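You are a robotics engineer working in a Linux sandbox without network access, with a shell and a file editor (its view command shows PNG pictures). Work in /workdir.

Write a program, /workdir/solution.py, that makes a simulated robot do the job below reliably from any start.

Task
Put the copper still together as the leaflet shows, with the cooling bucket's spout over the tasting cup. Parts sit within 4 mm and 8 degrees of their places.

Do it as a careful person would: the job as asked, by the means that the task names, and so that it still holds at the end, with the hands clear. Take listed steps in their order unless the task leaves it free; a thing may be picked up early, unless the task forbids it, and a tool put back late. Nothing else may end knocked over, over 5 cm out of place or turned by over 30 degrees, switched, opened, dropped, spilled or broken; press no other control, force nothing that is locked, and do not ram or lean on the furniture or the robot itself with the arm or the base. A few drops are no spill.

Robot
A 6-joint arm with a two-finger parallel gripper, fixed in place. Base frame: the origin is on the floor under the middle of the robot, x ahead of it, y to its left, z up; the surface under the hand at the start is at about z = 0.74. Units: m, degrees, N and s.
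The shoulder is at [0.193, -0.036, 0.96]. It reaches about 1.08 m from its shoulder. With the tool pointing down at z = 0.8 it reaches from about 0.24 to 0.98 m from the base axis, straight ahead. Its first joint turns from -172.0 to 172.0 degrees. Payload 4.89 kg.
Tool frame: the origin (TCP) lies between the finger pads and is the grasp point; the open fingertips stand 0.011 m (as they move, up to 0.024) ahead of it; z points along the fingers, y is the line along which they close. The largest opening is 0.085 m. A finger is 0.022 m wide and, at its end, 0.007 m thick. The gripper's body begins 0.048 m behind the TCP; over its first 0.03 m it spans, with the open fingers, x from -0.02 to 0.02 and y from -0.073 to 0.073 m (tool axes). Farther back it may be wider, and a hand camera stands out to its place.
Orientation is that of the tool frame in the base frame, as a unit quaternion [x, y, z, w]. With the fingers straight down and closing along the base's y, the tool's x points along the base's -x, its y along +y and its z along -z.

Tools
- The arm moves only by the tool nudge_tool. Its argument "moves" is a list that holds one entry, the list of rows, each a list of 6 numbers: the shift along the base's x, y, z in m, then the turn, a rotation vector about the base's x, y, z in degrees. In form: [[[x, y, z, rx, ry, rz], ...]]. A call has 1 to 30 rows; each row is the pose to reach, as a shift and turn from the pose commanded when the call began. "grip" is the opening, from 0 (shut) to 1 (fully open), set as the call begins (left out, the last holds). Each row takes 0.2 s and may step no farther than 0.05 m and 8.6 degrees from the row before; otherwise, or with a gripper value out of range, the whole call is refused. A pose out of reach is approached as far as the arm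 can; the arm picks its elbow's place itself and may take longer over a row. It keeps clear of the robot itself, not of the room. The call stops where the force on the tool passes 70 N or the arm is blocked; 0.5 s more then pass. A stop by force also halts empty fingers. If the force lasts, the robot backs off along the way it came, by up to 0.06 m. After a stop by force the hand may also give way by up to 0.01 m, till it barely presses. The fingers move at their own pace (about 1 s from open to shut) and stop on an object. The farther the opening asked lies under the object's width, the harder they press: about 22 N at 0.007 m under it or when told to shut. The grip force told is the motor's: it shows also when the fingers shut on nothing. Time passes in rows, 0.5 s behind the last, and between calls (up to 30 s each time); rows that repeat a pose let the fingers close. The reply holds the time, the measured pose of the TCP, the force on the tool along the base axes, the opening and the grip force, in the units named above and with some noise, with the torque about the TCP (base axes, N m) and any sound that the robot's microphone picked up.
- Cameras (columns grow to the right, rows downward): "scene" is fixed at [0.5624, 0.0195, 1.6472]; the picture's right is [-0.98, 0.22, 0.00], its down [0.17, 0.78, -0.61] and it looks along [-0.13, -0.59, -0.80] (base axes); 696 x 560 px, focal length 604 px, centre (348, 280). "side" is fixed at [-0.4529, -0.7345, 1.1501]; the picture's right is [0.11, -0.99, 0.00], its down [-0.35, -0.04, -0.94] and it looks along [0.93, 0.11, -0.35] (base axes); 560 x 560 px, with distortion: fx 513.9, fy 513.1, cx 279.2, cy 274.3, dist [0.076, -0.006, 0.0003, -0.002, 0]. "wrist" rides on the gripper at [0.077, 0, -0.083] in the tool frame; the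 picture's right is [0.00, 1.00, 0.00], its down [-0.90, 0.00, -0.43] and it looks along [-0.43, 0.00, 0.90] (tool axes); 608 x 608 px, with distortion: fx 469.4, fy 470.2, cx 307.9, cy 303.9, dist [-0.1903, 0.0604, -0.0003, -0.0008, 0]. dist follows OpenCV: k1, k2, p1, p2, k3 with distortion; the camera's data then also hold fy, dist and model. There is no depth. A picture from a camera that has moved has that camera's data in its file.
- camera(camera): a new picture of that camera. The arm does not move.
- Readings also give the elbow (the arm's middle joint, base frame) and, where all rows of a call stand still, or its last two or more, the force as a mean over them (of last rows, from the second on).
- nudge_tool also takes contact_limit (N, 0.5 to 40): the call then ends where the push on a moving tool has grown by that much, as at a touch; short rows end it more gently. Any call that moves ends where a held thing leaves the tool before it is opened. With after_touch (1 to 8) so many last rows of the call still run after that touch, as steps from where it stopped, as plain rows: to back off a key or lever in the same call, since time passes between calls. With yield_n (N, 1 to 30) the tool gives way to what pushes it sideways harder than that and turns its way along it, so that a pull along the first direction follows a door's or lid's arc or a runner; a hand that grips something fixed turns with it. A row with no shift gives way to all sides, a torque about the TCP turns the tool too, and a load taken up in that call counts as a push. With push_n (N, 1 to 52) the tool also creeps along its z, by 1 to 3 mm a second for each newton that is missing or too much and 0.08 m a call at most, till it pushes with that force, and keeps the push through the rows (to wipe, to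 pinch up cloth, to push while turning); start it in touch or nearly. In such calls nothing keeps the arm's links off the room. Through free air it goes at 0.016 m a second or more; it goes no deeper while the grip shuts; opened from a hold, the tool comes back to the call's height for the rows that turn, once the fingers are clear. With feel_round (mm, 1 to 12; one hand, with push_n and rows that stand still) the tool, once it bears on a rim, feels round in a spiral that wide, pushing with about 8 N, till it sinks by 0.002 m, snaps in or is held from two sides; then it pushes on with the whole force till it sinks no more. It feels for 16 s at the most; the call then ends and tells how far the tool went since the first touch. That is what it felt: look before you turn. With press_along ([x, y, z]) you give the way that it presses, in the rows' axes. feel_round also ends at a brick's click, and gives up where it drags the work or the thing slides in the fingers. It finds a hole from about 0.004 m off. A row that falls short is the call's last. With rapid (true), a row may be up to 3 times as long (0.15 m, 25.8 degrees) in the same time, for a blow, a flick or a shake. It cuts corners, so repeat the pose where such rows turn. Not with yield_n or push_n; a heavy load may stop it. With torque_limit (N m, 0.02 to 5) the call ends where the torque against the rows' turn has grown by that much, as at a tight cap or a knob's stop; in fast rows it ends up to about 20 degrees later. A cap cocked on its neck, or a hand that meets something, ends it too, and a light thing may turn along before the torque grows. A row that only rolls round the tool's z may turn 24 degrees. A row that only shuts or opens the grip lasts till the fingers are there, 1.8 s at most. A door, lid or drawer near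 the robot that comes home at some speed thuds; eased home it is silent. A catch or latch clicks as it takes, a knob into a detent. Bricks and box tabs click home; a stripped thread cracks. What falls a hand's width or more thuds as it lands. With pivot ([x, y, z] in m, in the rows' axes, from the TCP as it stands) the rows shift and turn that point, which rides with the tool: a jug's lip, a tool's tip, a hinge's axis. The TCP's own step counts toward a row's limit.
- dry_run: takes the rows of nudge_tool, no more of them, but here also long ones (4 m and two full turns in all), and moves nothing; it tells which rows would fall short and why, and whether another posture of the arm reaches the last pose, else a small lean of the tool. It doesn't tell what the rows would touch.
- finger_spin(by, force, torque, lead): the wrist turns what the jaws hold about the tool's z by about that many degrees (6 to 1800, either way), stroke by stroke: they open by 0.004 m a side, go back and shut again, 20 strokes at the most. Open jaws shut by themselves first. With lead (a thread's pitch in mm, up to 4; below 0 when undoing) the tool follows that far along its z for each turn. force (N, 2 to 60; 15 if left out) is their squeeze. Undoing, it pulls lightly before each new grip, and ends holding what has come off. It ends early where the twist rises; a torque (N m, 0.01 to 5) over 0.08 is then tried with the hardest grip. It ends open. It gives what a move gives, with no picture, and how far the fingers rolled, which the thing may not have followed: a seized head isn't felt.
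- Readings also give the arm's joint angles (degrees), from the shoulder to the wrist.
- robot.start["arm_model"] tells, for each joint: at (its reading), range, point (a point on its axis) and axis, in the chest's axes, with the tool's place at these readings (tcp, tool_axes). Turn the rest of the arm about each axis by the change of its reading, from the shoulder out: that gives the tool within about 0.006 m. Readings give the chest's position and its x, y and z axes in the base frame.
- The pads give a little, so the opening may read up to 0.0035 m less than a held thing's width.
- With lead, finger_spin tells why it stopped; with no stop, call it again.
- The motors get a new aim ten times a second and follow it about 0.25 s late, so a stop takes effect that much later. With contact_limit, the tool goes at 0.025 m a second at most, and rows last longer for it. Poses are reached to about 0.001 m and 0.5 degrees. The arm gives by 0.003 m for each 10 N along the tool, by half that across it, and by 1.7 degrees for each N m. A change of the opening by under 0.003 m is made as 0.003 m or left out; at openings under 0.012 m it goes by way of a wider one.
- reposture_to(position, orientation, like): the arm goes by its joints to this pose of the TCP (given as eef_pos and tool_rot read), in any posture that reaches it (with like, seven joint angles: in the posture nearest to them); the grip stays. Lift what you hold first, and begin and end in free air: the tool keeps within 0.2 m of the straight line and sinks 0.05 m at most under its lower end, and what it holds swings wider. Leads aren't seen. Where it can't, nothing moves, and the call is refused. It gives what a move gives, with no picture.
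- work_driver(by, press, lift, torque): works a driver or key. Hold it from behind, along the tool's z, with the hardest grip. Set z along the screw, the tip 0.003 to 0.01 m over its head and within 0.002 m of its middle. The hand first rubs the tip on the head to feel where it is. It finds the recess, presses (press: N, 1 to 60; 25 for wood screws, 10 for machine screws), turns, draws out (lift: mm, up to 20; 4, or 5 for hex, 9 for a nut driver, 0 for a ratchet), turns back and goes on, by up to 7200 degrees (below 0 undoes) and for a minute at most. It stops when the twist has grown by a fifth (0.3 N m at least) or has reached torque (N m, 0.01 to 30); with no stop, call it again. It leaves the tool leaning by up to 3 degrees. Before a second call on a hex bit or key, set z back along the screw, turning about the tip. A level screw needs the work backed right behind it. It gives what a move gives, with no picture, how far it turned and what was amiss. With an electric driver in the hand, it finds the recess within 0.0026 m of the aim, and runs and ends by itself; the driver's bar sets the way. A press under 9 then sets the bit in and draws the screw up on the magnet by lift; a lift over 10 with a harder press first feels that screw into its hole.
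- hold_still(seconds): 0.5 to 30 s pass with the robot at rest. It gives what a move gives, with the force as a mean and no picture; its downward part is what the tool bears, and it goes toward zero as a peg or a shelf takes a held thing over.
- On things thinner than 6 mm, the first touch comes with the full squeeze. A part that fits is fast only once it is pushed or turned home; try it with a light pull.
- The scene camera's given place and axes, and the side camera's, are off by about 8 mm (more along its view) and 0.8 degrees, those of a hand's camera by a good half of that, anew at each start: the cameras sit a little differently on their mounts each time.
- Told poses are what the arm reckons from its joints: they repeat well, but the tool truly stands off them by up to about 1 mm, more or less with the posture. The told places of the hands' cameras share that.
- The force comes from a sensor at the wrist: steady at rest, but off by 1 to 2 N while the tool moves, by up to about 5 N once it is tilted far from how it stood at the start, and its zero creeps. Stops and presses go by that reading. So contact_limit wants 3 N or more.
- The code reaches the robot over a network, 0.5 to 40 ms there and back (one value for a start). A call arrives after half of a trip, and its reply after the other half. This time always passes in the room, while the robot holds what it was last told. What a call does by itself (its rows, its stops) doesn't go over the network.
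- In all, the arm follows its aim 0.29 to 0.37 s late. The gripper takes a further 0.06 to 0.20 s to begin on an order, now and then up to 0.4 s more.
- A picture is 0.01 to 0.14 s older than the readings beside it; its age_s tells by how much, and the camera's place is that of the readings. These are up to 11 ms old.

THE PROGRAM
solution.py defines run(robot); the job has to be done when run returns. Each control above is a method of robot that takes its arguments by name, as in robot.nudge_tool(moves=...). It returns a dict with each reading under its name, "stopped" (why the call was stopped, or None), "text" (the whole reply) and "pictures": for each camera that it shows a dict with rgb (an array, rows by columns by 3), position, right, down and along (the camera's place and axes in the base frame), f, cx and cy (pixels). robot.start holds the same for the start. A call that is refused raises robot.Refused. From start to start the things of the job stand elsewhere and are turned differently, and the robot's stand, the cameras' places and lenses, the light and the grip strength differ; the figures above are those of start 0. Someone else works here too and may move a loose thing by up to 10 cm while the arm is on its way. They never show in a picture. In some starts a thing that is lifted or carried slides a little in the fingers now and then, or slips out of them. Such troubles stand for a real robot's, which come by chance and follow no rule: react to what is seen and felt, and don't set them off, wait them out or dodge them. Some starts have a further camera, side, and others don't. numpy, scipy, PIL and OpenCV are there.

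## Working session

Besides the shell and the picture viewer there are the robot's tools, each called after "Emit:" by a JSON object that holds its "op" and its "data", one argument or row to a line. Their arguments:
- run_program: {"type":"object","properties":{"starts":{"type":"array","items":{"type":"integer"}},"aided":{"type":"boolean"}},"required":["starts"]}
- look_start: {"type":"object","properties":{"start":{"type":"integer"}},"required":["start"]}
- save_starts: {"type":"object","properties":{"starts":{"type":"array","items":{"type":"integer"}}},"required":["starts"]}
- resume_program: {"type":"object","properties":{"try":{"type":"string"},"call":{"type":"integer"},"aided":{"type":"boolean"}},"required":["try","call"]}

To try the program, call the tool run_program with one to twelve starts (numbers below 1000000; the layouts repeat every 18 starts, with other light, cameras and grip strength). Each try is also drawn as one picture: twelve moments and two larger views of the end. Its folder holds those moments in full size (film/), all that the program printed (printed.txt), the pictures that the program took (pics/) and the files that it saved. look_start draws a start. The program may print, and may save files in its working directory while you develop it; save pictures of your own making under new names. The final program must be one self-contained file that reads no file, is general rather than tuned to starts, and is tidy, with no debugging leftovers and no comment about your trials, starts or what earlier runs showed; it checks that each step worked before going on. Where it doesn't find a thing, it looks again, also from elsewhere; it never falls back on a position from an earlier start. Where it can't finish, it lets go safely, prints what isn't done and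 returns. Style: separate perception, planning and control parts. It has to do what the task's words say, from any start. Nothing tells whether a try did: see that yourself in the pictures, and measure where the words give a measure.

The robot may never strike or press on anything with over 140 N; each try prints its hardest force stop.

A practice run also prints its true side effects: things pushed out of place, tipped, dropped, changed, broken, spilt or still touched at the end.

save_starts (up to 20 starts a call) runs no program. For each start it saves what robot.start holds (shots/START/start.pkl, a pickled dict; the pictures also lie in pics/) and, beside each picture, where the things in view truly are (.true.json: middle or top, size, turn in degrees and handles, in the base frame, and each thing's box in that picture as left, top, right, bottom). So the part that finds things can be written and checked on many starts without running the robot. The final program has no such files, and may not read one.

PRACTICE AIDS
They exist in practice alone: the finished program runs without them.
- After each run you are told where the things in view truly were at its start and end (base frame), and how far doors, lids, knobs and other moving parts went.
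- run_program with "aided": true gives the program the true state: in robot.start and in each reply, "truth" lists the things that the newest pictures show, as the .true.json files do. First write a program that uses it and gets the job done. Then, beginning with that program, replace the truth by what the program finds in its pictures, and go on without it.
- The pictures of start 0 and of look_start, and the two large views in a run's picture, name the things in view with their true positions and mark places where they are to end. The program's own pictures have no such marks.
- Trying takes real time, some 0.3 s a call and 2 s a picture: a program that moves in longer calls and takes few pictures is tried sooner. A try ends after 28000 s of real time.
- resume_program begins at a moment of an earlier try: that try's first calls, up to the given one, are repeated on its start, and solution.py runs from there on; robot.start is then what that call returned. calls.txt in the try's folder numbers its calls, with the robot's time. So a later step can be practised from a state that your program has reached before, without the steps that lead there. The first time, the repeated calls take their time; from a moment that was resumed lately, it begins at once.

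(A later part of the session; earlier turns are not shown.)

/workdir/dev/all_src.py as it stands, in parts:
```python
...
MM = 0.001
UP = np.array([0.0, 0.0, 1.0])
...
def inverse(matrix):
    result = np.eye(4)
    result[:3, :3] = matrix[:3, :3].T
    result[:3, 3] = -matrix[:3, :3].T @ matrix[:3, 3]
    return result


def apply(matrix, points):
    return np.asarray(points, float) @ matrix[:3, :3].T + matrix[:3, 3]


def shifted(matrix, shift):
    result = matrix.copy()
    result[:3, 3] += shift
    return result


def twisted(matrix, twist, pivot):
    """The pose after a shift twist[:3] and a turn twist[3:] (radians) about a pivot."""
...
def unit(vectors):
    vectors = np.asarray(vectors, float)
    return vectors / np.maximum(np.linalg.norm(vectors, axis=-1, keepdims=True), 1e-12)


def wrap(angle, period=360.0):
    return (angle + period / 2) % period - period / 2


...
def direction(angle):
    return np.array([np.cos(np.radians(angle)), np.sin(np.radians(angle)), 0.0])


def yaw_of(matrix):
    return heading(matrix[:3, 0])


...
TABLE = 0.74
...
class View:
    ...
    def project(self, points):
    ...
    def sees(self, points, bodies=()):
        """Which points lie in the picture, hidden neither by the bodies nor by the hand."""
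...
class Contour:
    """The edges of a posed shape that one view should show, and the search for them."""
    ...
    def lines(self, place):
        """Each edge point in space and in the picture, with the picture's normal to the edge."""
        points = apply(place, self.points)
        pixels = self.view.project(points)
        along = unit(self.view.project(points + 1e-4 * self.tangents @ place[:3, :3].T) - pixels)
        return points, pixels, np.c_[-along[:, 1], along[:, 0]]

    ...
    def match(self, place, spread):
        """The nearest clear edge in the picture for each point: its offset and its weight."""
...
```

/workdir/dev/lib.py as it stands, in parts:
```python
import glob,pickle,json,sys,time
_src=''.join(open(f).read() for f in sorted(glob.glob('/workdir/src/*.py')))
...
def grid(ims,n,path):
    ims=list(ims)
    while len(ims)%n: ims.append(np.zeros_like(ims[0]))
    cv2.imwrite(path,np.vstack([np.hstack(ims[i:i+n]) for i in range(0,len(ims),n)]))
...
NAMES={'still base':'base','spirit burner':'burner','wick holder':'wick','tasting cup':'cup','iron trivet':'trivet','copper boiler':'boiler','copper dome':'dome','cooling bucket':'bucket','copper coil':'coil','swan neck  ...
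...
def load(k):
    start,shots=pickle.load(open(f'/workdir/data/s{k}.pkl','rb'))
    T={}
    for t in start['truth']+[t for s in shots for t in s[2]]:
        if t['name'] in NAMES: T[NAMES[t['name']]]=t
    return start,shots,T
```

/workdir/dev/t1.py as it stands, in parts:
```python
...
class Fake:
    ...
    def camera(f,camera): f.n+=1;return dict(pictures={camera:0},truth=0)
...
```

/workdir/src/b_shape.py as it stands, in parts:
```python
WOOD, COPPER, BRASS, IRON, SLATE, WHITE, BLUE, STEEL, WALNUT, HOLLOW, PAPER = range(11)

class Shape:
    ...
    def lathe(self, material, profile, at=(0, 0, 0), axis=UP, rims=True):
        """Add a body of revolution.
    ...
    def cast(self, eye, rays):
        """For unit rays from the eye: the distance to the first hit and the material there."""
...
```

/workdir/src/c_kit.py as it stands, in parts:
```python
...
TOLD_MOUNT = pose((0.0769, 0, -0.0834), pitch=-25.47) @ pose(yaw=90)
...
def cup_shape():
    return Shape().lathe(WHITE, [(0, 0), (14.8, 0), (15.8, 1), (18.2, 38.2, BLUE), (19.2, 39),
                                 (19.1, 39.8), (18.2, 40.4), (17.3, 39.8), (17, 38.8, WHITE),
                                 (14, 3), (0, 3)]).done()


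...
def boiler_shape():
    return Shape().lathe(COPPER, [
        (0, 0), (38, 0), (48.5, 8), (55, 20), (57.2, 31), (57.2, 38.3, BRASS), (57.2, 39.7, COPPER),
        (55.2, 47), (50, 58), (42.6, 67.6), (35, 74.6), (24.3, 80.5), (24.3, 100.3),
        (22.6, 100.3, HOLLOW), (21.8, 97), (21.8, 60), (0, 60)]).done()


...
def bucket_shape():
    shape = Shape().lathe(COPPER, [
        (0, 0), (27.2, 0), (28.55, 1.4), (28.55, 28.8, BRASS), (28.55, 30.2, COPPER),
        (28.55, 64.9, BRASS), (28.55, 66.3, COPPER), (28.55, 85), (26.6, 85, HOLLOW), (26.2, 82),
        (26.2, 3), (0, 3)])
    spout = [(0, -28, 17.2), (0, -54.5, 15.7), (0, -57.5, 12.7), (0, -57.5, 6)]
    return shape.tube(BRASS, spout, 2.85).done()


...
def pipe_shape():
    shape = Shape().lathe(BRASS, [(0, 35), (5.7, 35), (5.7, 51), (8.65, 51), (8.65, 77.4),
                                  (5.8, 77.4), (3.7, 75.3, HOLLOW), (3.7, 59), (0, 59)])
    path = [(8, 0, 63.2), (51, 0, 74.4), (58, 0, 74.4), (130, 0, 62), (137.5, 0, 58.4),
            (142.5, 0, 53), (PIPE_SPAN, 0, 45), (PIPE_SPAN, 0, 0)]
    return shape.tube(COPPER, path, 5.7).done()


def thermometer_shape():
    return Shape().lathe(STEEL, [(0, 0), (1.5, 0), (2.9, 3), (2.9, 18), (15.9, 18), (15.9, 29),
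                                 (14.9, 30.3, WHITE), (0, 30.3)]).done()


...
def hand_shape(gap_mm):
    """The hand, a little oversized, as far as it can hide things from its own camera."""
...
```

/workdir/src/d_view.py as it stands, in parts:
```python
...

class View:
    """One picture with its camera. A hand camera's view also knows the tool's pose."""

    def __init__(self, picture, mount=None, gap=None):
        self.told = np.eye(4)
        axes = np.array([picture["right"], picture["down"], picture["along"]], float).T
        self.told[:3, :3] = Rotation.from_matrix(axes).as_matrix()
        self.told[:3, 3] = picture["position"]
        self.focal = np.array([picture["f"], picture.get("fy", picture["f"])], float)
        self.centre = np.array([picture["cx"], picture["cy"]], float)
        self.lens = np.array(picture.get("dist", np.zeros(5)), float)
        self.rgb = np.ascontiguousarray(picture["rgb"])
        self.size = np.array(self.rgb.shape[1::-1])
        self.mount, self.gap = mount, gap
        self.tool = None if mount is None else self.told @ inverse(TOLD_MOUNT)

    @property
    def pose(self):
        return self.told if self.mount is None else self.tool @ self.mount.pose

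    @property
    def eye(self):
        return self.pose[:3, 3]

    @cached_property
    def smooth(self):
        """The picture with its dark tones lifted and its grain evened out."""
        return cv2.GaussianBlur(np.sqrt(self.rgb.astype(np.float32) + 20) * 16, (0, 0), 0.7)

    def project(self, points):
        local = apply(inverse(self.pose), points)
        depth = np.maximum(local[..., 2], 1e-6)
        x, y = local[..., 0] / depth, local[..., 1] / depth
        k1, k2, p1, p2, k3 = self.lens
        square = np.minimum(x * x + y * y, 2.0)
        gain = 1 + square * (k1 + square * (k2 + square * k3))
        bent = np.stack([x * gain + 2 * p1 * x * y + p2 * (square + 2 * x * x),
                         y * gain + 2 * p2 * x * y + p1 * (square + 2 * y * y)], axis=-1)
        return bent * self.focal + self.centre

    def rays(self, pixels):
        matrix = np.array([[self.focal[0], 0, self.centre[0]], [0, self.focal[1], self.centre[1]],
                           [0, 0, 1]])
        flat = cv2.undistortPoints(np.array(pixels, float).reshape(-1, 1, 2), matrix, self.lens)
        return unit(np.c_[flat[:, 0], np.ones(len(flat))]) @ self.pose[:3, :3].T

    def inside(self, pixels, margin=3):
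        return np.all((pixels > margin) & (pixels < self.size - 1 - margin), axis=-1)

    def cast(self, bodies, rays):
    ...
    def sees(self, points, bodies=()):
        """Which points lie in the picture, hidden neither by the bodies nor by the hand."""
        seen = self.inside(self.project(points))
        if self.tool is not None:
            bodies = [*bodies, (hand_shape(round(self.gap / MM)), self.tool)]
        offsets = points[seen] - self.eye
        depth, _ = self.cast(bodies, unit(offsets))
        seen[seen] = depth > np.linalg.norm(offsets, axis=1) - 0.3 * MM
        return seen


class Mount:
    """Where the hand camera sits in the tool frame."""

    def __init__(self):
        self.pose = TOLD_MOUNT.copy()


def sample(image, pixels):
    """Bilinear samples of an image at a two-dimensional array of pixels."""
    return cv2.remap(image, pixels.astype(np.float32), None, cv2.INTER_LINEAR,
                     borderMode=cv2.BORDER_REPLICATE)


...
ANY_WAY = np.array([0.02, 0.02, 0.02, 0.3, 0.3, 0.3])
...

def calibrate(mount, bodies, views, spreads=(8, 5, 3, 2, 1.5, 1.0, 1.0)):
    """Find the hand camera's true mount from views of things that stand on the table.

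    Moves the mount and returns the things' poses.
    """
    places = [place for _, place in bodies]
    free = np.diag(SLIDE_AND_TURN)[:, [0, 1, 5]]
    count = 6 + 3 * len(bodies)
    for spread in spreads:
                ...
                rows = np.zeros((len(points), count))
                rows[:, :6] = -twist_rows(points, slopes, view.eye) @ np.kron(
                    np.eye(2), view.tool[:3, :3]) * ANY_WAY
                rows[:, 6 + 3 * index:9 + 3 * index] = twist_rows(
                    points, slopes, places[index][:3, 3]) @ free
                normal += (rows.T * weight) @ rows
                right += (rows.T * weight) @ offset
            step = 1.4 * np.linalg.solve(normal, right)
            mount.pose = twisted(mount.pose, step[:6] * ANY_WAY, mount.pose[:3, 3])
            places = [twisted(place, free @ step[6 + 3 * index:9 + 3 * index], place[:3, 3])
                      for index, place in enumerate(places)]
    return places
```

```bash
cd /workdir; python - <<'E'
s=open('src/b_shape.py').read()
s=s.replace("WOOD, COPPER, BRASS, IRON, SLATE, WHITE, BLUE, STEEL, WALNUT, HOLLOW, PAPER = range(11)","WOOD, COPPER, BRASS, IRON, SLATE, WHITE, BLUE, WALNUT = MATERIALS = range(8)")
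open('src/b_shape.py','w').write(s)
s=open('src/c_kit.py').read()
s=s.replace("(22.6, 100.3, HOLLOW)","(22.6, 100.3)").replace("(26.6, 85, HOLLOW)","(26.6, 85)").replace("(3.7, 75.3, HOLLOW)","(3.7, 75.3)")
s=s.replace("lathe(STEEL,","lathe(WHITE,").replace("(14.9, 30.3, WHITE)","(14.9, 30.3)").replace("PAPER","WHITE")
open('src/c_kit.py','w').write(s)
s=open('src/d_view.py').read()
head=s[:s.index("class View:")]
rest=s[s.index("class View:"):]
palette='''# How the materials look beside the table's wood: logarithms of red over green, blue over green and
# green. Each row is one mode with its share, mean, spreads and correlations.
PALETTE = (
    (WOOD, 1.0, (0.00, 0.00, -0.05), (0.025, 0.035, 0.25), (-0.4, -0.2, -0.1)),
    (COPPER, 0.1, (0.81, -0.03, -2.35), (0.178, 0.189, 0.30), (-0.2, -0.1, -0.7)),
    (COPPER, 0.5, (0.49, -0.40, -1.16), (0.083, 0.138, 0.21), (-0.7, -0.4, 0.2)),
    (COPPER, 0.4, (0.31, -0.16, -0.61), (0.122, 0.109, 0.42), (-0.8, -0.6, 0.7)),
    (BRASS, 0.3, (0.12, -0.47, -0.84), (0.067, 0.191, 0.29), (-0.3, 0.1, 0.1)),
    (BRASS, 0.7, (0.03, -0.38, -0.11), (0.036, 0.125, 0.32), (-0.5, -0.3, -0.1)),
    (IRON, 0.6, (0.00, 0.03, -1.18), (0.060, 0.097, 0.32), (-0.8, -0.4, 0.3)),
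    (IRON, 0.4, (-0.15, 0.23, -0.93), (0.029, 0.031, 0.27), (-0.3, -0.2, 0.2)),
    (SLATE, 1.0, (-0.24, 0.28, -0.39), (0.026, 0.028, 0.20), (-0.3, 0.1, 0.0)),
    (WHITE, 0.2, (-0.08, 0.14, -0.35), (0.078, 0.117, 0.21), (-0.9, 0.0, 0.0)),
    (WHITE, 0.8, (-0.17, 0.21, 0.05), (0.027, 0.033, 0.39), (-0.3, 0.0, 0.3)),
    (BLUE, 1.0, (-0.20, 0.41, -0.46), (0.053, 0.077, 0.18), (-0.7, 0.2, -0.2)),
    (WALNUT, 0.2, (0.21, -0.02, -1.39), (0.097, 0.087, 0.35), (-0.5, -0.8, 0.4)),
    (WALNUT, 0.8, (0.05, 0.17, -0.74), (0.048, 0.036, 0.20), (-0.5, -0.4, 0.2)))
TONE_LOW, TONE_STEP, TONE_BINS = np.array([-0.6, -1.1, -3.0]), np.array([0.02, 0.02, 0.1]), 90


@lru_cache(maxsize=None)
def palette_table():
    """For each tone, how well each material explains it beside the best one, from 0 to 255."""
    tones = TONE_LOW + TONE_STEP * (np.indices([TONE_BINS] * 3).reshape(3, -1).T + 0.5)
    odds = np.zeros((len(tones), len(MATERIALS)), np.float32)
    for material, share, mean, spreads, (ab, ac, bc) in PALETTE:
        cover = np.outer(spreads, spreads) * [[1, ab, ac], [ab, 1, bc], [ac, bc, 1]]
        square = np.sum((tones - mean) @ np.linalg.inv(cover) * (tones - mean), axis=1)
        odds[:, material] += share * np.exp(-square / 2) / np.sqrt(np.linalg.det(cover))
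    return (255 * np.sqrt(odds / np.maximum(odds.max(axis=1, keepdims=True), 0.05))).astype(np.uint8)


class Camera:
    """What is learnt about the hand camera: its mount in the tool frame and its colour cast."""

    TINTS = (np.arange(0.0, 0.4, 0.01), np.arange(-0.5, -0.1, 0.01))

    def __init__(self):
        self.mount = TOLD_MOUNT.copy()
        self.counts = 0

    def learn(self, tones):
        self.counts = self.counts + np.histogram2d(*tones[::4, ::4, :2].reshape(-1, 2).T,
                                                   self.TINTS)[0]

    def wood(self):
        """The commonest warm tint so far, which is that of the table."""
        peak = np.unravel_index(ndimage.gaussian_filter(self.counts, 1).argmax(), self.counts.shape)
        return np.array([edges[index] + 0.005 for edges, index in zip(self.TINTS, peak)])


'''
old=rest[:rest.index("    @cached_property")]
new='''class View:
    """One picture of the hand camera, with the tool's pose and the opening of the fingers."""

    def __init__(self, picture, camera, gap):
        told = pose(picture["position"])
        axes = np.array([picture["right"], picture["down"], picture["along"]], float).T
        told[:3, :3] = Rotation.from_matrix(axes).as_matrix()
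        self.camera, self.tool, self.gap = camera, told @ inverse(TOLD_MOUNT), gap
        self.focal = np.array([picture["f"], picture.get("fy", picture["f"])], float)
        self.centre = np.array([picture["cx"], picture["cy"]], float)
        self.lens = np.array(picture.get("dist", np.zeros(5)), float)
        self.rgb = np.ascontiguousarray(picture["rgb"])
        self.size = np.array(self.rgb.shape[1::-1])
        camera.learn(self.tones())

    @property
    def pose(self):
        return self.tool @ self.camera.mount

    @property
    def eye(self):
        return self.pose[:3, 3]

    @property
    def hand(self):
        return hand_shape(round(self.gap / MM)), self.tool

    def tones(self):
        red, green, blue = cv2.split(
            np.log(cv2.GaussianBlur(self.rgb.astype(np.float32), (0, 0), 0.8) + 8))
        return np.dstack([red - green, blue - green, green])

    @cached_property
    def materials(self):
        """For each pixel, how well each material explains its colour, from 0 to 255."""
        tones, tint = self.tones(), self.camera.wood()
        wood = np.abs(tones[..., :2] - tint).max(axis=2) < 0.03
        light = np.median(tones[wood, 2]) if wood.mean() > 0.03 else np.median(tones[..., 2])
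        bins = np.clip((tones - [*tint, light] - TONE_LOW) / TONE_STEP, 0, TONE_BINS - 1).astype(int)
        return palette_table()[bins @ [TONE_BINS ** 2, TONE_BINS, 1]]

'''
rest=rest.replace(old,new)
rest=rest.replace('''        if self.tool is not None:
            bodies = [*bodies, (hand_shape(round(self.gap / MM)), self.tool)]
''','').replace("depth, _ = self.cast(bodies, unit(offsets))","depth, _ = self.cast([*bodies, self.hand], unit(offsets))")
old=rest[rest.index("class Mount:"):rest.index("def sample(")]
rest=rest.replace(old,'')
rest=rest.replace("def calibrate(mount,","def calibrate(camera,").replace("mount.pose = twisted(mount.pose, step[:6] * ANY_WAY, mount.pose[:3, 3])","camera.mount = twisted(camera.mount, step[:6] * ANY_WAY, camera.mount[:3, 3])")
open('src/d_view.py','w').write(head+palette+rest)
E
cat > dev/v5.py <<'E'
exec(open('/workdir/dev/lib.py').read())
COL=np.array([[90,140,170],[0,60,255],[0,255,255],[40,40,40],[160,120,60],[255,255,255],[255,0,0],[120,0,120]])
ims=[]
for k in (19,25,28,31):
    start,shots,T=load(k);cam=Camera();V=[View(s[1],cam,0.085) for s in shots]
    best=sorted(range(len(V)),key=lambda i:-len(shots[i][2]))
    for i in best[1:8:5]:
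        t0=time.time();M=V[i].materials.astype(float)**2;print(time.time()-t0,cam.wood())
        im=(M@COL/np.maximum(M.sum(2,keepdims=True),255**2)).astype(np.uint8)
        ims+=[cv2.resize(V[i].rgb[::-1,::-1,::-1],(450,450)),cv2.resize(im[::-1,::-1],(450,450))]
grid(ims,4,'/tmp/a.png')
E
python dev/v5.py
```

```text
0.6034486293792725 [ 0.255 -0.315]
0.04244852066040039 [ 0.255 -0.315]
0.04067182540893555 [ 0.175 -0.205]
0.04319334030151367 [ 0.175 -0.205]
0.03958582878112793 [ 0.115 -0.235]
0.039611101150512695 [ 0.115 -0.235]
0.03696775436401367 [ 0.205 -0.315]
0.03804469108581543 [ 0.205 -0.315]
```

View /tmp/a.png

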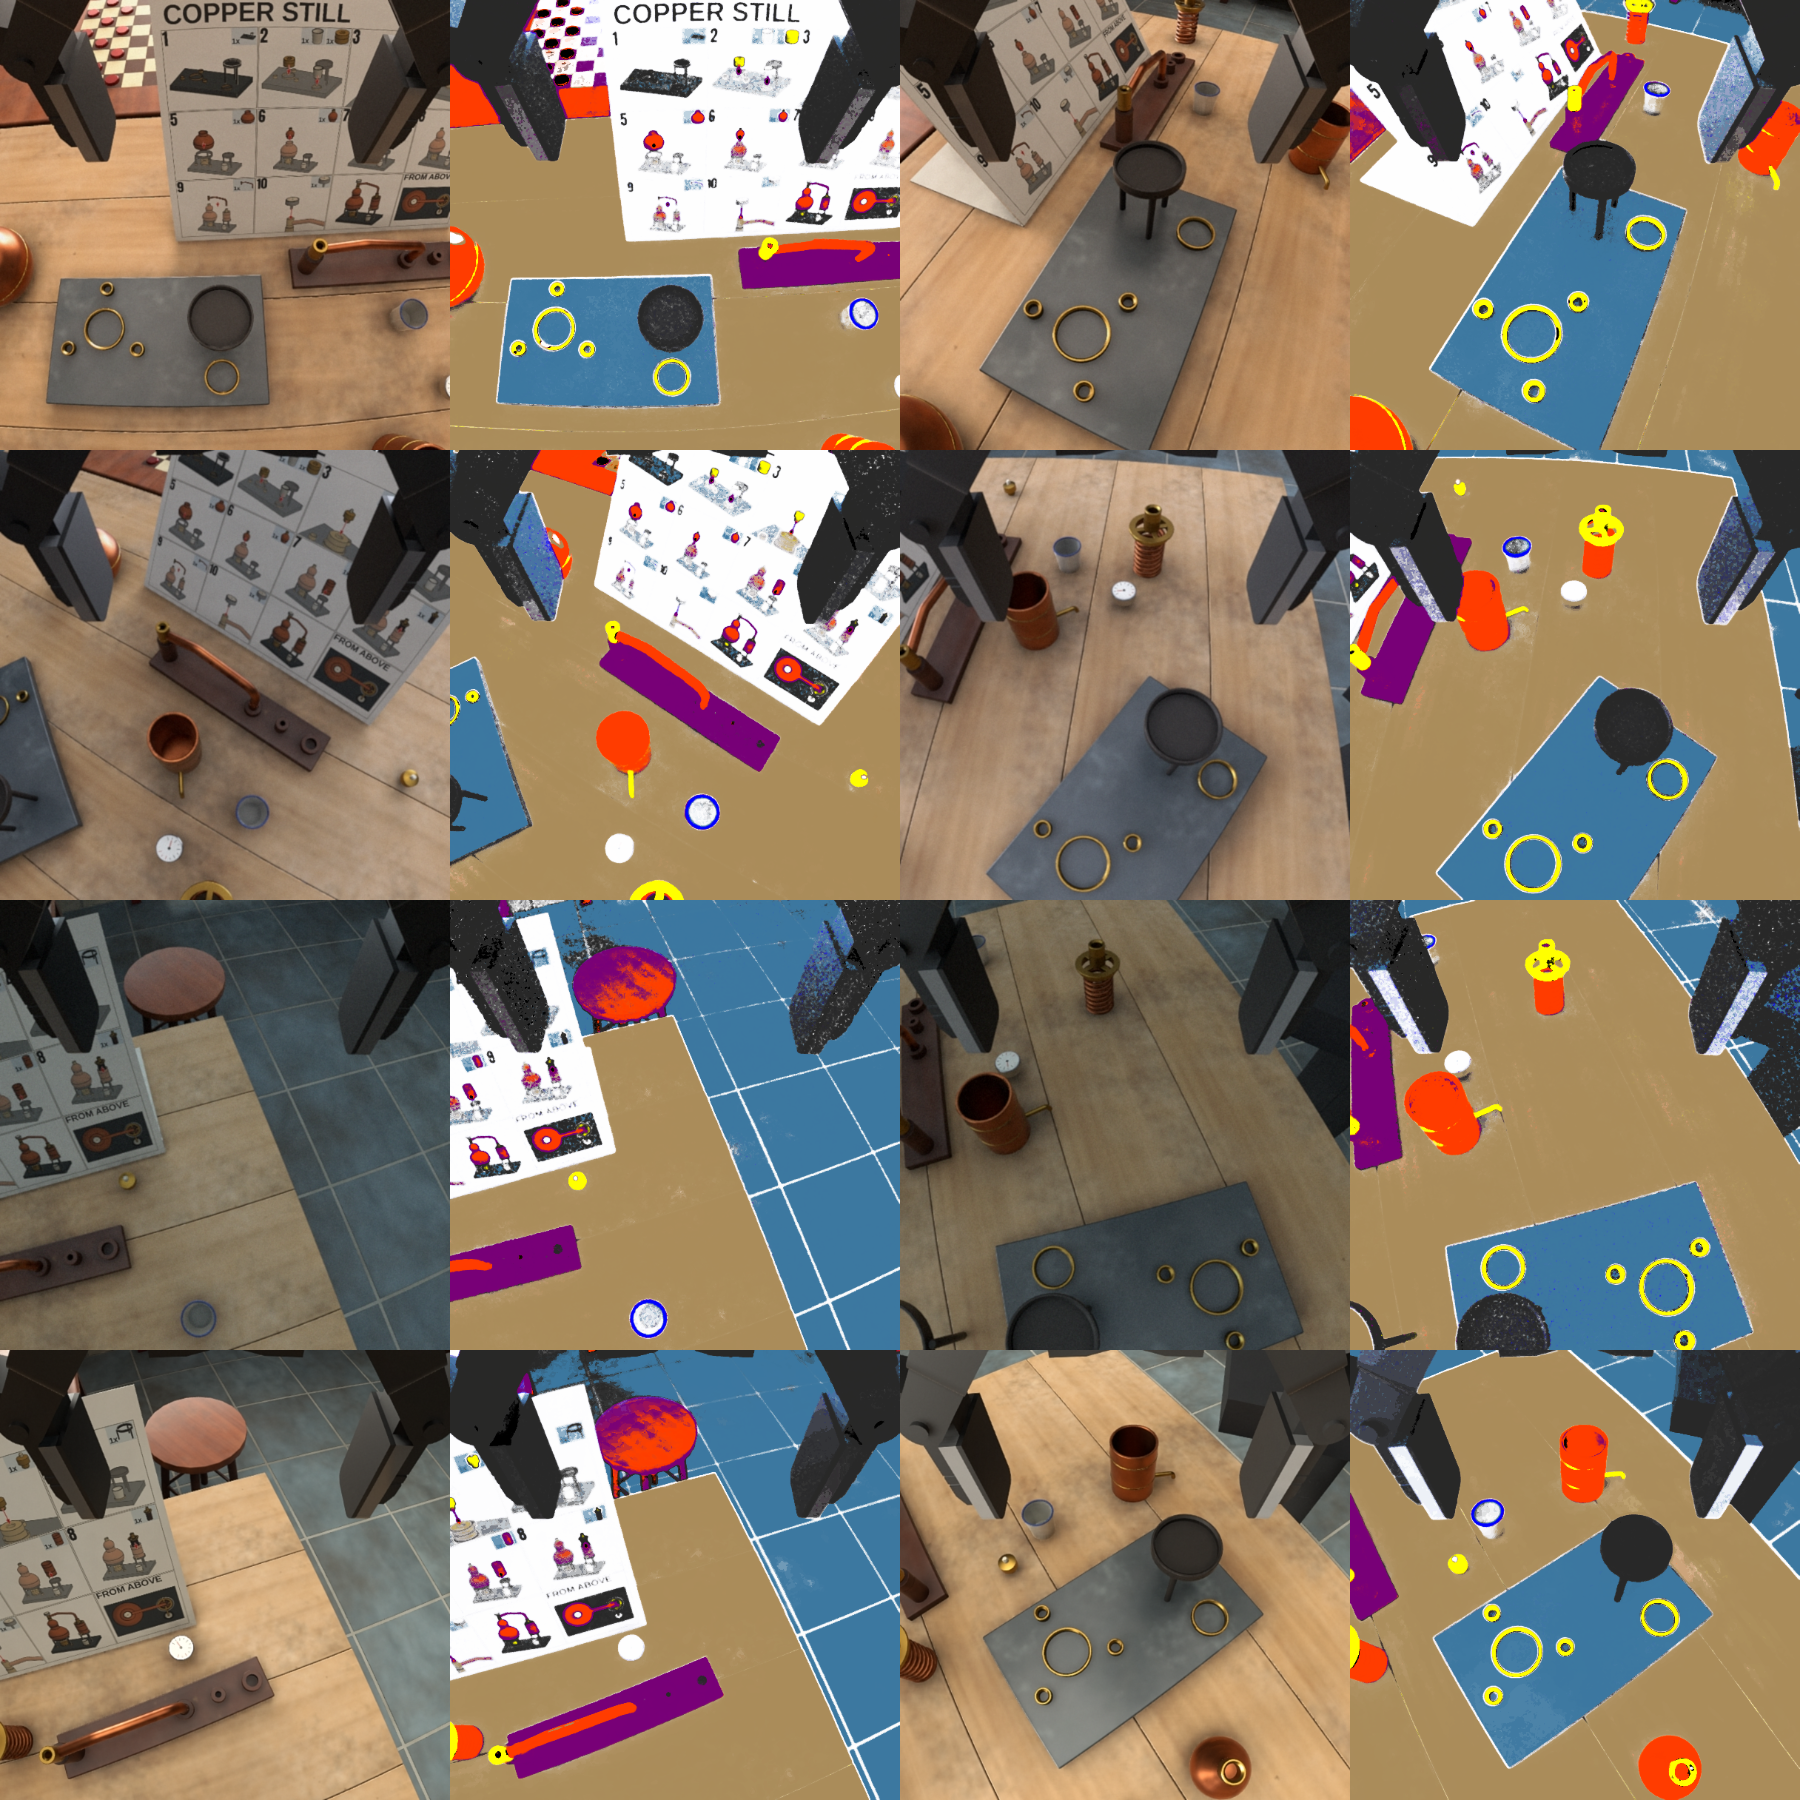

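```bash
cd /workdir; cat > src/e_find.py <<'E'
def evidence(view, known, step=3):
    """A coarse picture of what the known bodies leave unexplained.

    Its channels are the materials, with wood standing for all that looks as expected, and a last
    one that tells where the hand is out of the way.
    """
    pixels = np.dstack(np.meshgrid(*(np.arange(0, size, step) for size in view.size)))
    rays, colours = view.rays(pixels), view.materials[::step, ::step].astype(np.float32) / 255
    depth, stuff = (array.reshape(pixels.shape[:2]) for array in view.cast(known, rays))
    expected = np.take_along_axis(colours, np.maximum(stuff, WOOD)[..., None], axis=2)
    colours *= 1 - expected
    colours[..., WOOD] = expected[..., 0]
    free = np.isinf(view.cast([view.hand], rays)[0]).reshape(depth.shape)
    return np.dstack([colours, np.ones_like(expected)]) * ndimage.binary_erosion(free)[..., None]


def find_table(views, cell=0.01):
    """The outline of the table as far as the views show it: a convex polygon."""
    steps = np.arange(-1.4, 1.4, cell)
    points = np.dstack([*np.meshgrid(steps, steps), np.full((len(steps),) * 2, TABLE)])
    wood, count = np.zeros(points.shape[:2]), np.zeros(points.shape[:2])
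    for view in views:
        pixels = view.project(points)
        seen = view.inside(pixels) & (np.linalg.norm(points - view.eye, axis=2) < 0.8)
        seen[seen] = view.sees(points[seen])
        wood += seen * sample(view.materials[..., WOOD], pixels) / 255
        count += seen
    labels, number = ndimage.label(ndimage.binary_opening(wood > 0.6 * count, iterations=2))
    if not number:
        return np.zeros((0, 2))
    largest = labels == 1 + np.bincount(labels.ravel())[1:].argmax()
    return cv2.convexHull(points[largest][:, :2].astype(np.float32))[:, 0]


def depth_inside(polygon, points):
    """How far points lie inside a convex polygon that runs anticlockwise."""
    if len(polygon) < 3:
        return np.full(np.shape(points)[:-1], -np.inf)
    along = unit(np.roll(polygon, -1, axis=0) - polygon)
    inward = np.c_[-along[:, 1], along[:, 0]]
    return np.min(np.asarray(points)[..., :2] @ inward.T - np.sum(polygon * inward, axis=1), axis=-1)


class Votes:
    """For a grid of points over the table, the materials that the views show in line with them."""

    CELL, LAYER, LAYERS, BLOCK = 4 * MM, 8 * MM, 15, 8

    def __init__(self, views, known, area, margin):
        self.low = area.min(axis=0) - margin
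        blocks = np.ceil((area.max(axis=0) + margin - self.low) / self.CELL / self.BLOCK).astype(int)
        knots = np.dstack(np.meshgrid(*((np.arange(n) + 0.5) * self.BLOCK - 0.5 for n in blocks)))
        self.area, self.size = area, blocks * self.BLOCK
        total = np.zeros((self.LAYERS, *self.size[::-1], len(MATERIALS) + 1), np.uint16)
        for view in views:
            picture = None
            for layer in range(self.LAYERS):
                height = np.full(knots.shape[:2], TABLE + (layer + 0.5) * self.LAYER)
                pixels = view.project(np.dstack([self.low + knots * self.CELL, height]))
                rows, columns = np.nonzero(view.inside(pixels, -60))
                if not len(rows):
                    continue
                if picture is None:
                    picture = (255 * evidence(view, known)).astype(np.uint8)
                top, left = rows.min(), columns.min()
                pixels = cv2.resize(pixels[top:rows.max() + 1, left:columns.max() + 1] / 3, None,
                                    fx=self.BLOCK, fy=self.BLOCK).astype(np.float32)
                patch = total[layer, top * self.BLOCK:, left * self.BLOCK:]
                patch[:len(pixels), :pixels.shape[1]] += cv2.remap(picture, pixels, None,
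                                                                   cv2.INTER_LINEAR)
        count = total[..., -1].astype(np.float32) + 60
        self.shares = np.stack([(255 * (total[..., m] / count)).astype(np.uint8) for m in MATERIALS])

    def peaks(self, shape, rest, yaws, number):
        """The likeliest poses of a shape that rests in a given way, each with a rough score."""
        points, stuff, weights = pattern(shape, rest.tobytes())
        stride = int(np.clip(shape.reach / 0.04, 1, 3))
        cells = np.dstack(np.meshgrid(*(np.arange(0, n, stride) for n in self.size)))
        inside = depth_inside(self.area, self.low + cells * self.CELL) > 0
        layers = stuff * self.LAYERS + (points[:, 2] // self.LAYER).astype(int)
        starts, flat = cells[inside] @ [1, self.size[0]], self.shares.ravel()
        scores = np.zeros((len(yaws), *inside.shape), np.float32)
        for score, yaw in zip(scores, yaws):
            shifts = np.round(apply(pose(yaw=yaw), points)[:, :2] / self.CELL).astype(int)
            offsets = layers * self.size.prod() + shifts @ [1, self.size[0]]
            sums = np.zeros((2, len(starts)), np.float32)
            for offset, material, weight in zip(offsets, stuff, weights):
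                sums[int(material == WOOD)] += weight * flat.take(starts + offset, mode="clip")
            score[inside] = sums[0] * sums[1] / 255 ** 2
        summits = (scores == ndimage.maximum_filter(scores, (3, 7, 7), mode="wrap")) & (scores > 0.01)
        best = np.argwhere(summits)[np.argsort(-scores[summits])[:number]]
        return [(scores[turn, row, column],
                 pose((*(self.low + cells[row, column] * self.CELL), TABLE), yaws[turn]) @ rest)
                for turn, row, column in best]


@lru_cache(maxsize=None)
def pattern(shape, rest_bytes, count=140):
    """Points on and around a resting shape with the materials that views from above show there."""
    rest = np.frombuffer(rest_bytes).reshape(4, 4)
    random = np.random.default_rng(0)
    skin = shape.skin[apply(rest, shape.skin[:, :3])[:, 2] < Votes.LAYERS * Votes.LAYER]
    kinds = skin[:, 6].astype(int)
    chance = np.bincount(kinds)[kinds] ** -0.5
    skin = skin[random.choice(len(skin), 2 * count, p=chance / chance.sum())]
    points = apply(rest, skin[:, :3])
    angles = random.uniform(0, 2 * np.pi, (count, 1))
    points[count:, :2] += np.hstack([np.cos(angles), np.sin(angles)]) * max(0.012, shape.reach / 8)
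    points[:, 2] = (np.clip(points[:, 2] // Votes.LAYER, 0, Votes.LAYERS - 1) + 0.5) * Votes.LAYER
    shares = np.zeros((len(points), len(MATERIALS)))
    for eye in [0.6 * UP] + [0.55 * UP + 0.25 * direction(angle) for angle in range(0, 360, 60)]:
        _, stuff = shape.cast(apply(inverse(rest), eye), unit(points - eye) @ rest[:3, :3])
        shares[np.arange(len(points)), np.maximum(stuff, WOOD)] += 1
    index, stuff = np.nonzero(shares >= 3)
    weights = shares[index, stuff] ** 2
    for side in (stuff == WOOD, stuff != WOOD):
        weights[side] /= weights[side].sum()
    return points[index], stuff, weights.astype(np.float32)


def likeness(shape, place, views, others=()):
    """How well the views bear out a shape at a pose: about 0.6 to 1 if it is there.

    The score joins edges, colours and the clearness of the surroundings. It is None where the
    views show too little of that place to tell.
    """
    edges, colours, borders, shown = [], [], [], 0.0
    for view in views:
        contour = Contour(view, shape, place, others)
        if len(contour) < 10:
            continue
        edges.append(contour.match(place, 1.0)[3])
        outline = contour.lines(place)[1]
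        low, high = outline.min(axis=0), outline.max(axis=0)
        step = max(1, int(np.sqrt(np.prod(high - low + 1) / 900)))
        low, high = np.maximum(low - 4 * step, 0), np.minimum(high + 4 * step, view.size - 1)
        pixels = np.dstack(np.meshgrid(*(np.arange(int(a), int(b), step) for a, b in zip(low, high))))
        rays = view.rays(pixels)
        (depth, stuff), (behind, other), (hand, _) = (
            view.cast(bodies, rays) for bodies in ([(shape, place)], others, [view.hand]))
        seen = view.materials[pixels[..., 1], pixels[..., 0]].reshape(len(rays), -1) / 255
        own = (depth < behind) & np.isinf(hand)
        with_it, without = (seen[np.arange(len(rays)), np.maximum(m, WOOD)] for m in (stuff, other))
        colours.append((with_it * (1 - without))[own & (stuff != other)])
        body = np.isfinite(depth).reshape(pixels.shape[:2])
        ring = ndimage.binary_dilation(body, iterations=4) & ~ndimage.binary_dilation(body)
        borders.append(1 - (seen[:, np.unique(stuff[own])].max(axis=1, initial=0)
                            * (1 - without))[ring.ravel() & np.isinf(hand)])
        shown += contour.share
    if shown < 0.15:
        return None
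    edges, colours, borders = (np.mean(np.concatenate([[0.5], *values]))
                               for values in (edges, colours, borders))
    return edges, colours, borders


E
cat > dev/t2.py <<'E'
exec(open('/workdir/dev/lib.py').read())
SH={n:globals()[n+'_shape']() for n in NAMES.values()}
def centred(shape,rest=np.eye(4)):
    c=apply(rest,shape.middle);return shifted(rest,(-c[0],-c[1],0)) if shape.reach>0.07 and shape is not SH['boiler'] and shape is not SH['trivet'] else rest
for k in map(int,sys.argv[1:]):
    start,shots,T=load(k);cam=Camera();V=[View(s[1],cam,0.085) for s in shots if s[0]=='survey']
    mt,Q=pickle.load(open(f'/workdir/data/fit{k}.pkl','rb'))
    t0=time.time();tab=find_table(V);t1=time.time()
    W=Votes(V,[],tab,0.15);t2=time.time()
    print(k,'table',round(t1-t0,1),cv2.contourArea(tab),cv2.minAreaRect(tab)[1],'votes',round(t2-t1,1))
    def show(n,W,yaws,rest=np.eye(4)):
        t=time.time();P=W.peaks(SH[n],centred(SH[n],rest),yaws,3)
        print('  ',n,f'{time.time()-t:.1f}s',' | '.join(f"{s:.2f} d{np.linalg.norm((p-Q[n])[:2,3])/MM:.0f} y{wrap(yaw_of(p)-yaw_of(Q[n])):.0f}" if n in Q else f'{s:.2f}' for s,p in P))
    for n in('base','stand','leaflet'): show(n,W,np.arange(0,360,10))
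    cam.mount=mt
    t=time.time();W=Votes(V,[(SH[n],Q[n]) for n in('base','stand','leaflet') if n in Q],tab,0.1);print('votes',time.time()-t)
    for n,y in(('boiler',[0]),('bucket',range(0,360,20)),('pipe',range(0,360,10)),('trivet',range(0,120,15)),('coil',[0]),('dome',[0]),('burner',[0]),('cup',[0]),('thermometer',[0]),('wick',[0])): show(n,W,y,pose((0,0,0.012)) if n=='pipe' else np.eye(4))
E
sed -i "s/^import glob/import os;os.environ['OMP_NUM_THREADS']=os.environ['OPENBLAS_NUM_THREADS']='1'\nimport glob/" dev/lib.py
python dev/t2.py 20 27 30
```

```text
20 table 1.3 0.973400059080124 (1.2374366521835327, 0.7919595837593079) votes 1.8
   base 0.2s 0.43 d3 y-1 | 0.33 d52 y49 | 0.31 d101 y79
   stand 0.2s 0.55 d236 y177 | 0.51 d18 y-3 | 0.32 d107 y27
   leaflet 0.2s 0.48 d63 y4 | 0.48 d28 y-6 | 0.47 d283 y-76
votes 2.1248326301574707
   boiler 0.1s 0.63 d2 y-169 | 0.44 d469 y-169 | 0.24 d142 y-169
   bucket 0.6s 0.62 d3 y111 | 0.61 d3 y171 | 0.54 d3 y-9
   pipe 0.4s 0.41 d7 y-3 | 0.32 d167 y177 | 0.29 d231 y107
   trivet 0.3s 0.43 d1 y5 | 0.31 d1 y-40 | 0.30 d1 y-70
   coil 0.1s 0.46 d3 y85 | 0.22 d689 y85 | 0.17 d214 y85
   dome 0.1s 0.43 d2 y115 | 0.30 d759 y115 | 0.25 d538 y115
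   burner 0.1s 0.55 d1 y-42 | 0.35 d813 y-42 | 0.20 d746 y-42
   cup 0.1s 0.47 d126 y-141 | 0.41 d3 y-141 | 0.12 d309 y-141
   thermometer 0.1s 0.67 d5 y-113 | 0.41 d120 y-113 | 0.17 d417 y-113
   wick 0.1s 0.51 d0 y-131 | 0.25 d835 y-131 | 0.23 d799 y-131
27 table 0.9 0.9180000140964975 (1.2400000095367432, 0.8100000619888306) votes 1.7
   base 0.2s 0.38 d15 y5 | 0.29 d20 y165 | 0.24 d82 y95
   stand 0.1s 0.53 d7 y-0 | 0.51 d251 y170 | 0.43 d80 y-0
   leaflet 0.2s 0.52 d57 y1 | 0.51 d7 y1 | 0.48 d277 y-79
votes 1.9641578197479248
   boiler 0.0s 0.47 d6 y-73 | 0.44 d502 y-73 | 0.25 d287 y-73
   bucket 0.5s 0.62 d2 y47 | 0.59 d2 y-13 | 0.59 d2 y-53
   pipe 0.3s 0.42 d5 y-0 | 0.27 d272 y150 | 0.27 d305 y40
   trivet 0.3s 0.40 d1 y126 | 0.28 d1 y51 | 0.20 d47 y66
   coil 0.0s 0.39 d3 y-98 | 0.19 d294 y-98 | 0.18 d814 y-98
   dome 0.0s 0.47 d1 y-143 | 0.27 d475 y-143 | 0.24 d703 y-143
   burner 0.0s 0.59 d4 y-4 | 0.27 d798 y-4 | 0.23 d833 y-4
   cup 0.0s 0.46 d226 y-80 | 0.41 d4 y-80 | 0.13 d308 y-80
   thermometer 0.0s 0.68 d2 y-78 | 0.39 d221 y-78 | 0.17 d136 y-78
   wick 0.0s 0.33 d6 y-79 | 0.26 d813 y-79 | 0.25 d806 y-79
30 table 0.8 0.9940500163871789 (1.2445077896118164, 0.8061016798019409) votes 1.9
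   base 0.2s 0.55 d7 y-2 | 0.29 d89 y178 | 0.28 d92 y-162
   stand 0.2s 0.58 d238 y177 | 0.57 d16 y-3 | 0.38 d357 y167
   leaflet 0.2s 0.52 d15 y-6 | 0.43 d270 y-86 | 0.37 d252 y-26
votes 1.9120676517486572
   boiler 0.1s 0.52 d1 y37 | 0.45 d581 y37 | 0.24 d311 y37
   bucket 0.5s 0.62 d1 y118 | 0.61 d1 y58 | 0.57 d1 y-2
   pipe 0.3s 0.38 d6 y-3 | 0.32 d305 y-133 | 0.29 d302 y-113
   trivet 0.3s 0.39 d3 y-126 | 0.30 d1 y159 | 0.29 d1 y-171
   coil 0.1s 0.43 d2 y143 | 0.19 d770 y143 | 0.18 d320 y143
   dome 0.1s 0.35 d1 y-123 | 0.29 d943 y-123 | 0.26 d868 y-123
   burner 0.1s 0.58 d2 y48 | 0.33 d365 y48 | 0.21 d830 y48
   cup 0.1s 0.45 d4 y34 | 0.30 d324 y34 | 0.11 d131 y34
   thermometer 0.1s 0.46 d7 y37 | 0.40 d311 y37 | 0.14 d290 y37
   wick 0.1s 0.46 d2 y52 | 0.24 d378 y52 | 0.24 d363 y52
```

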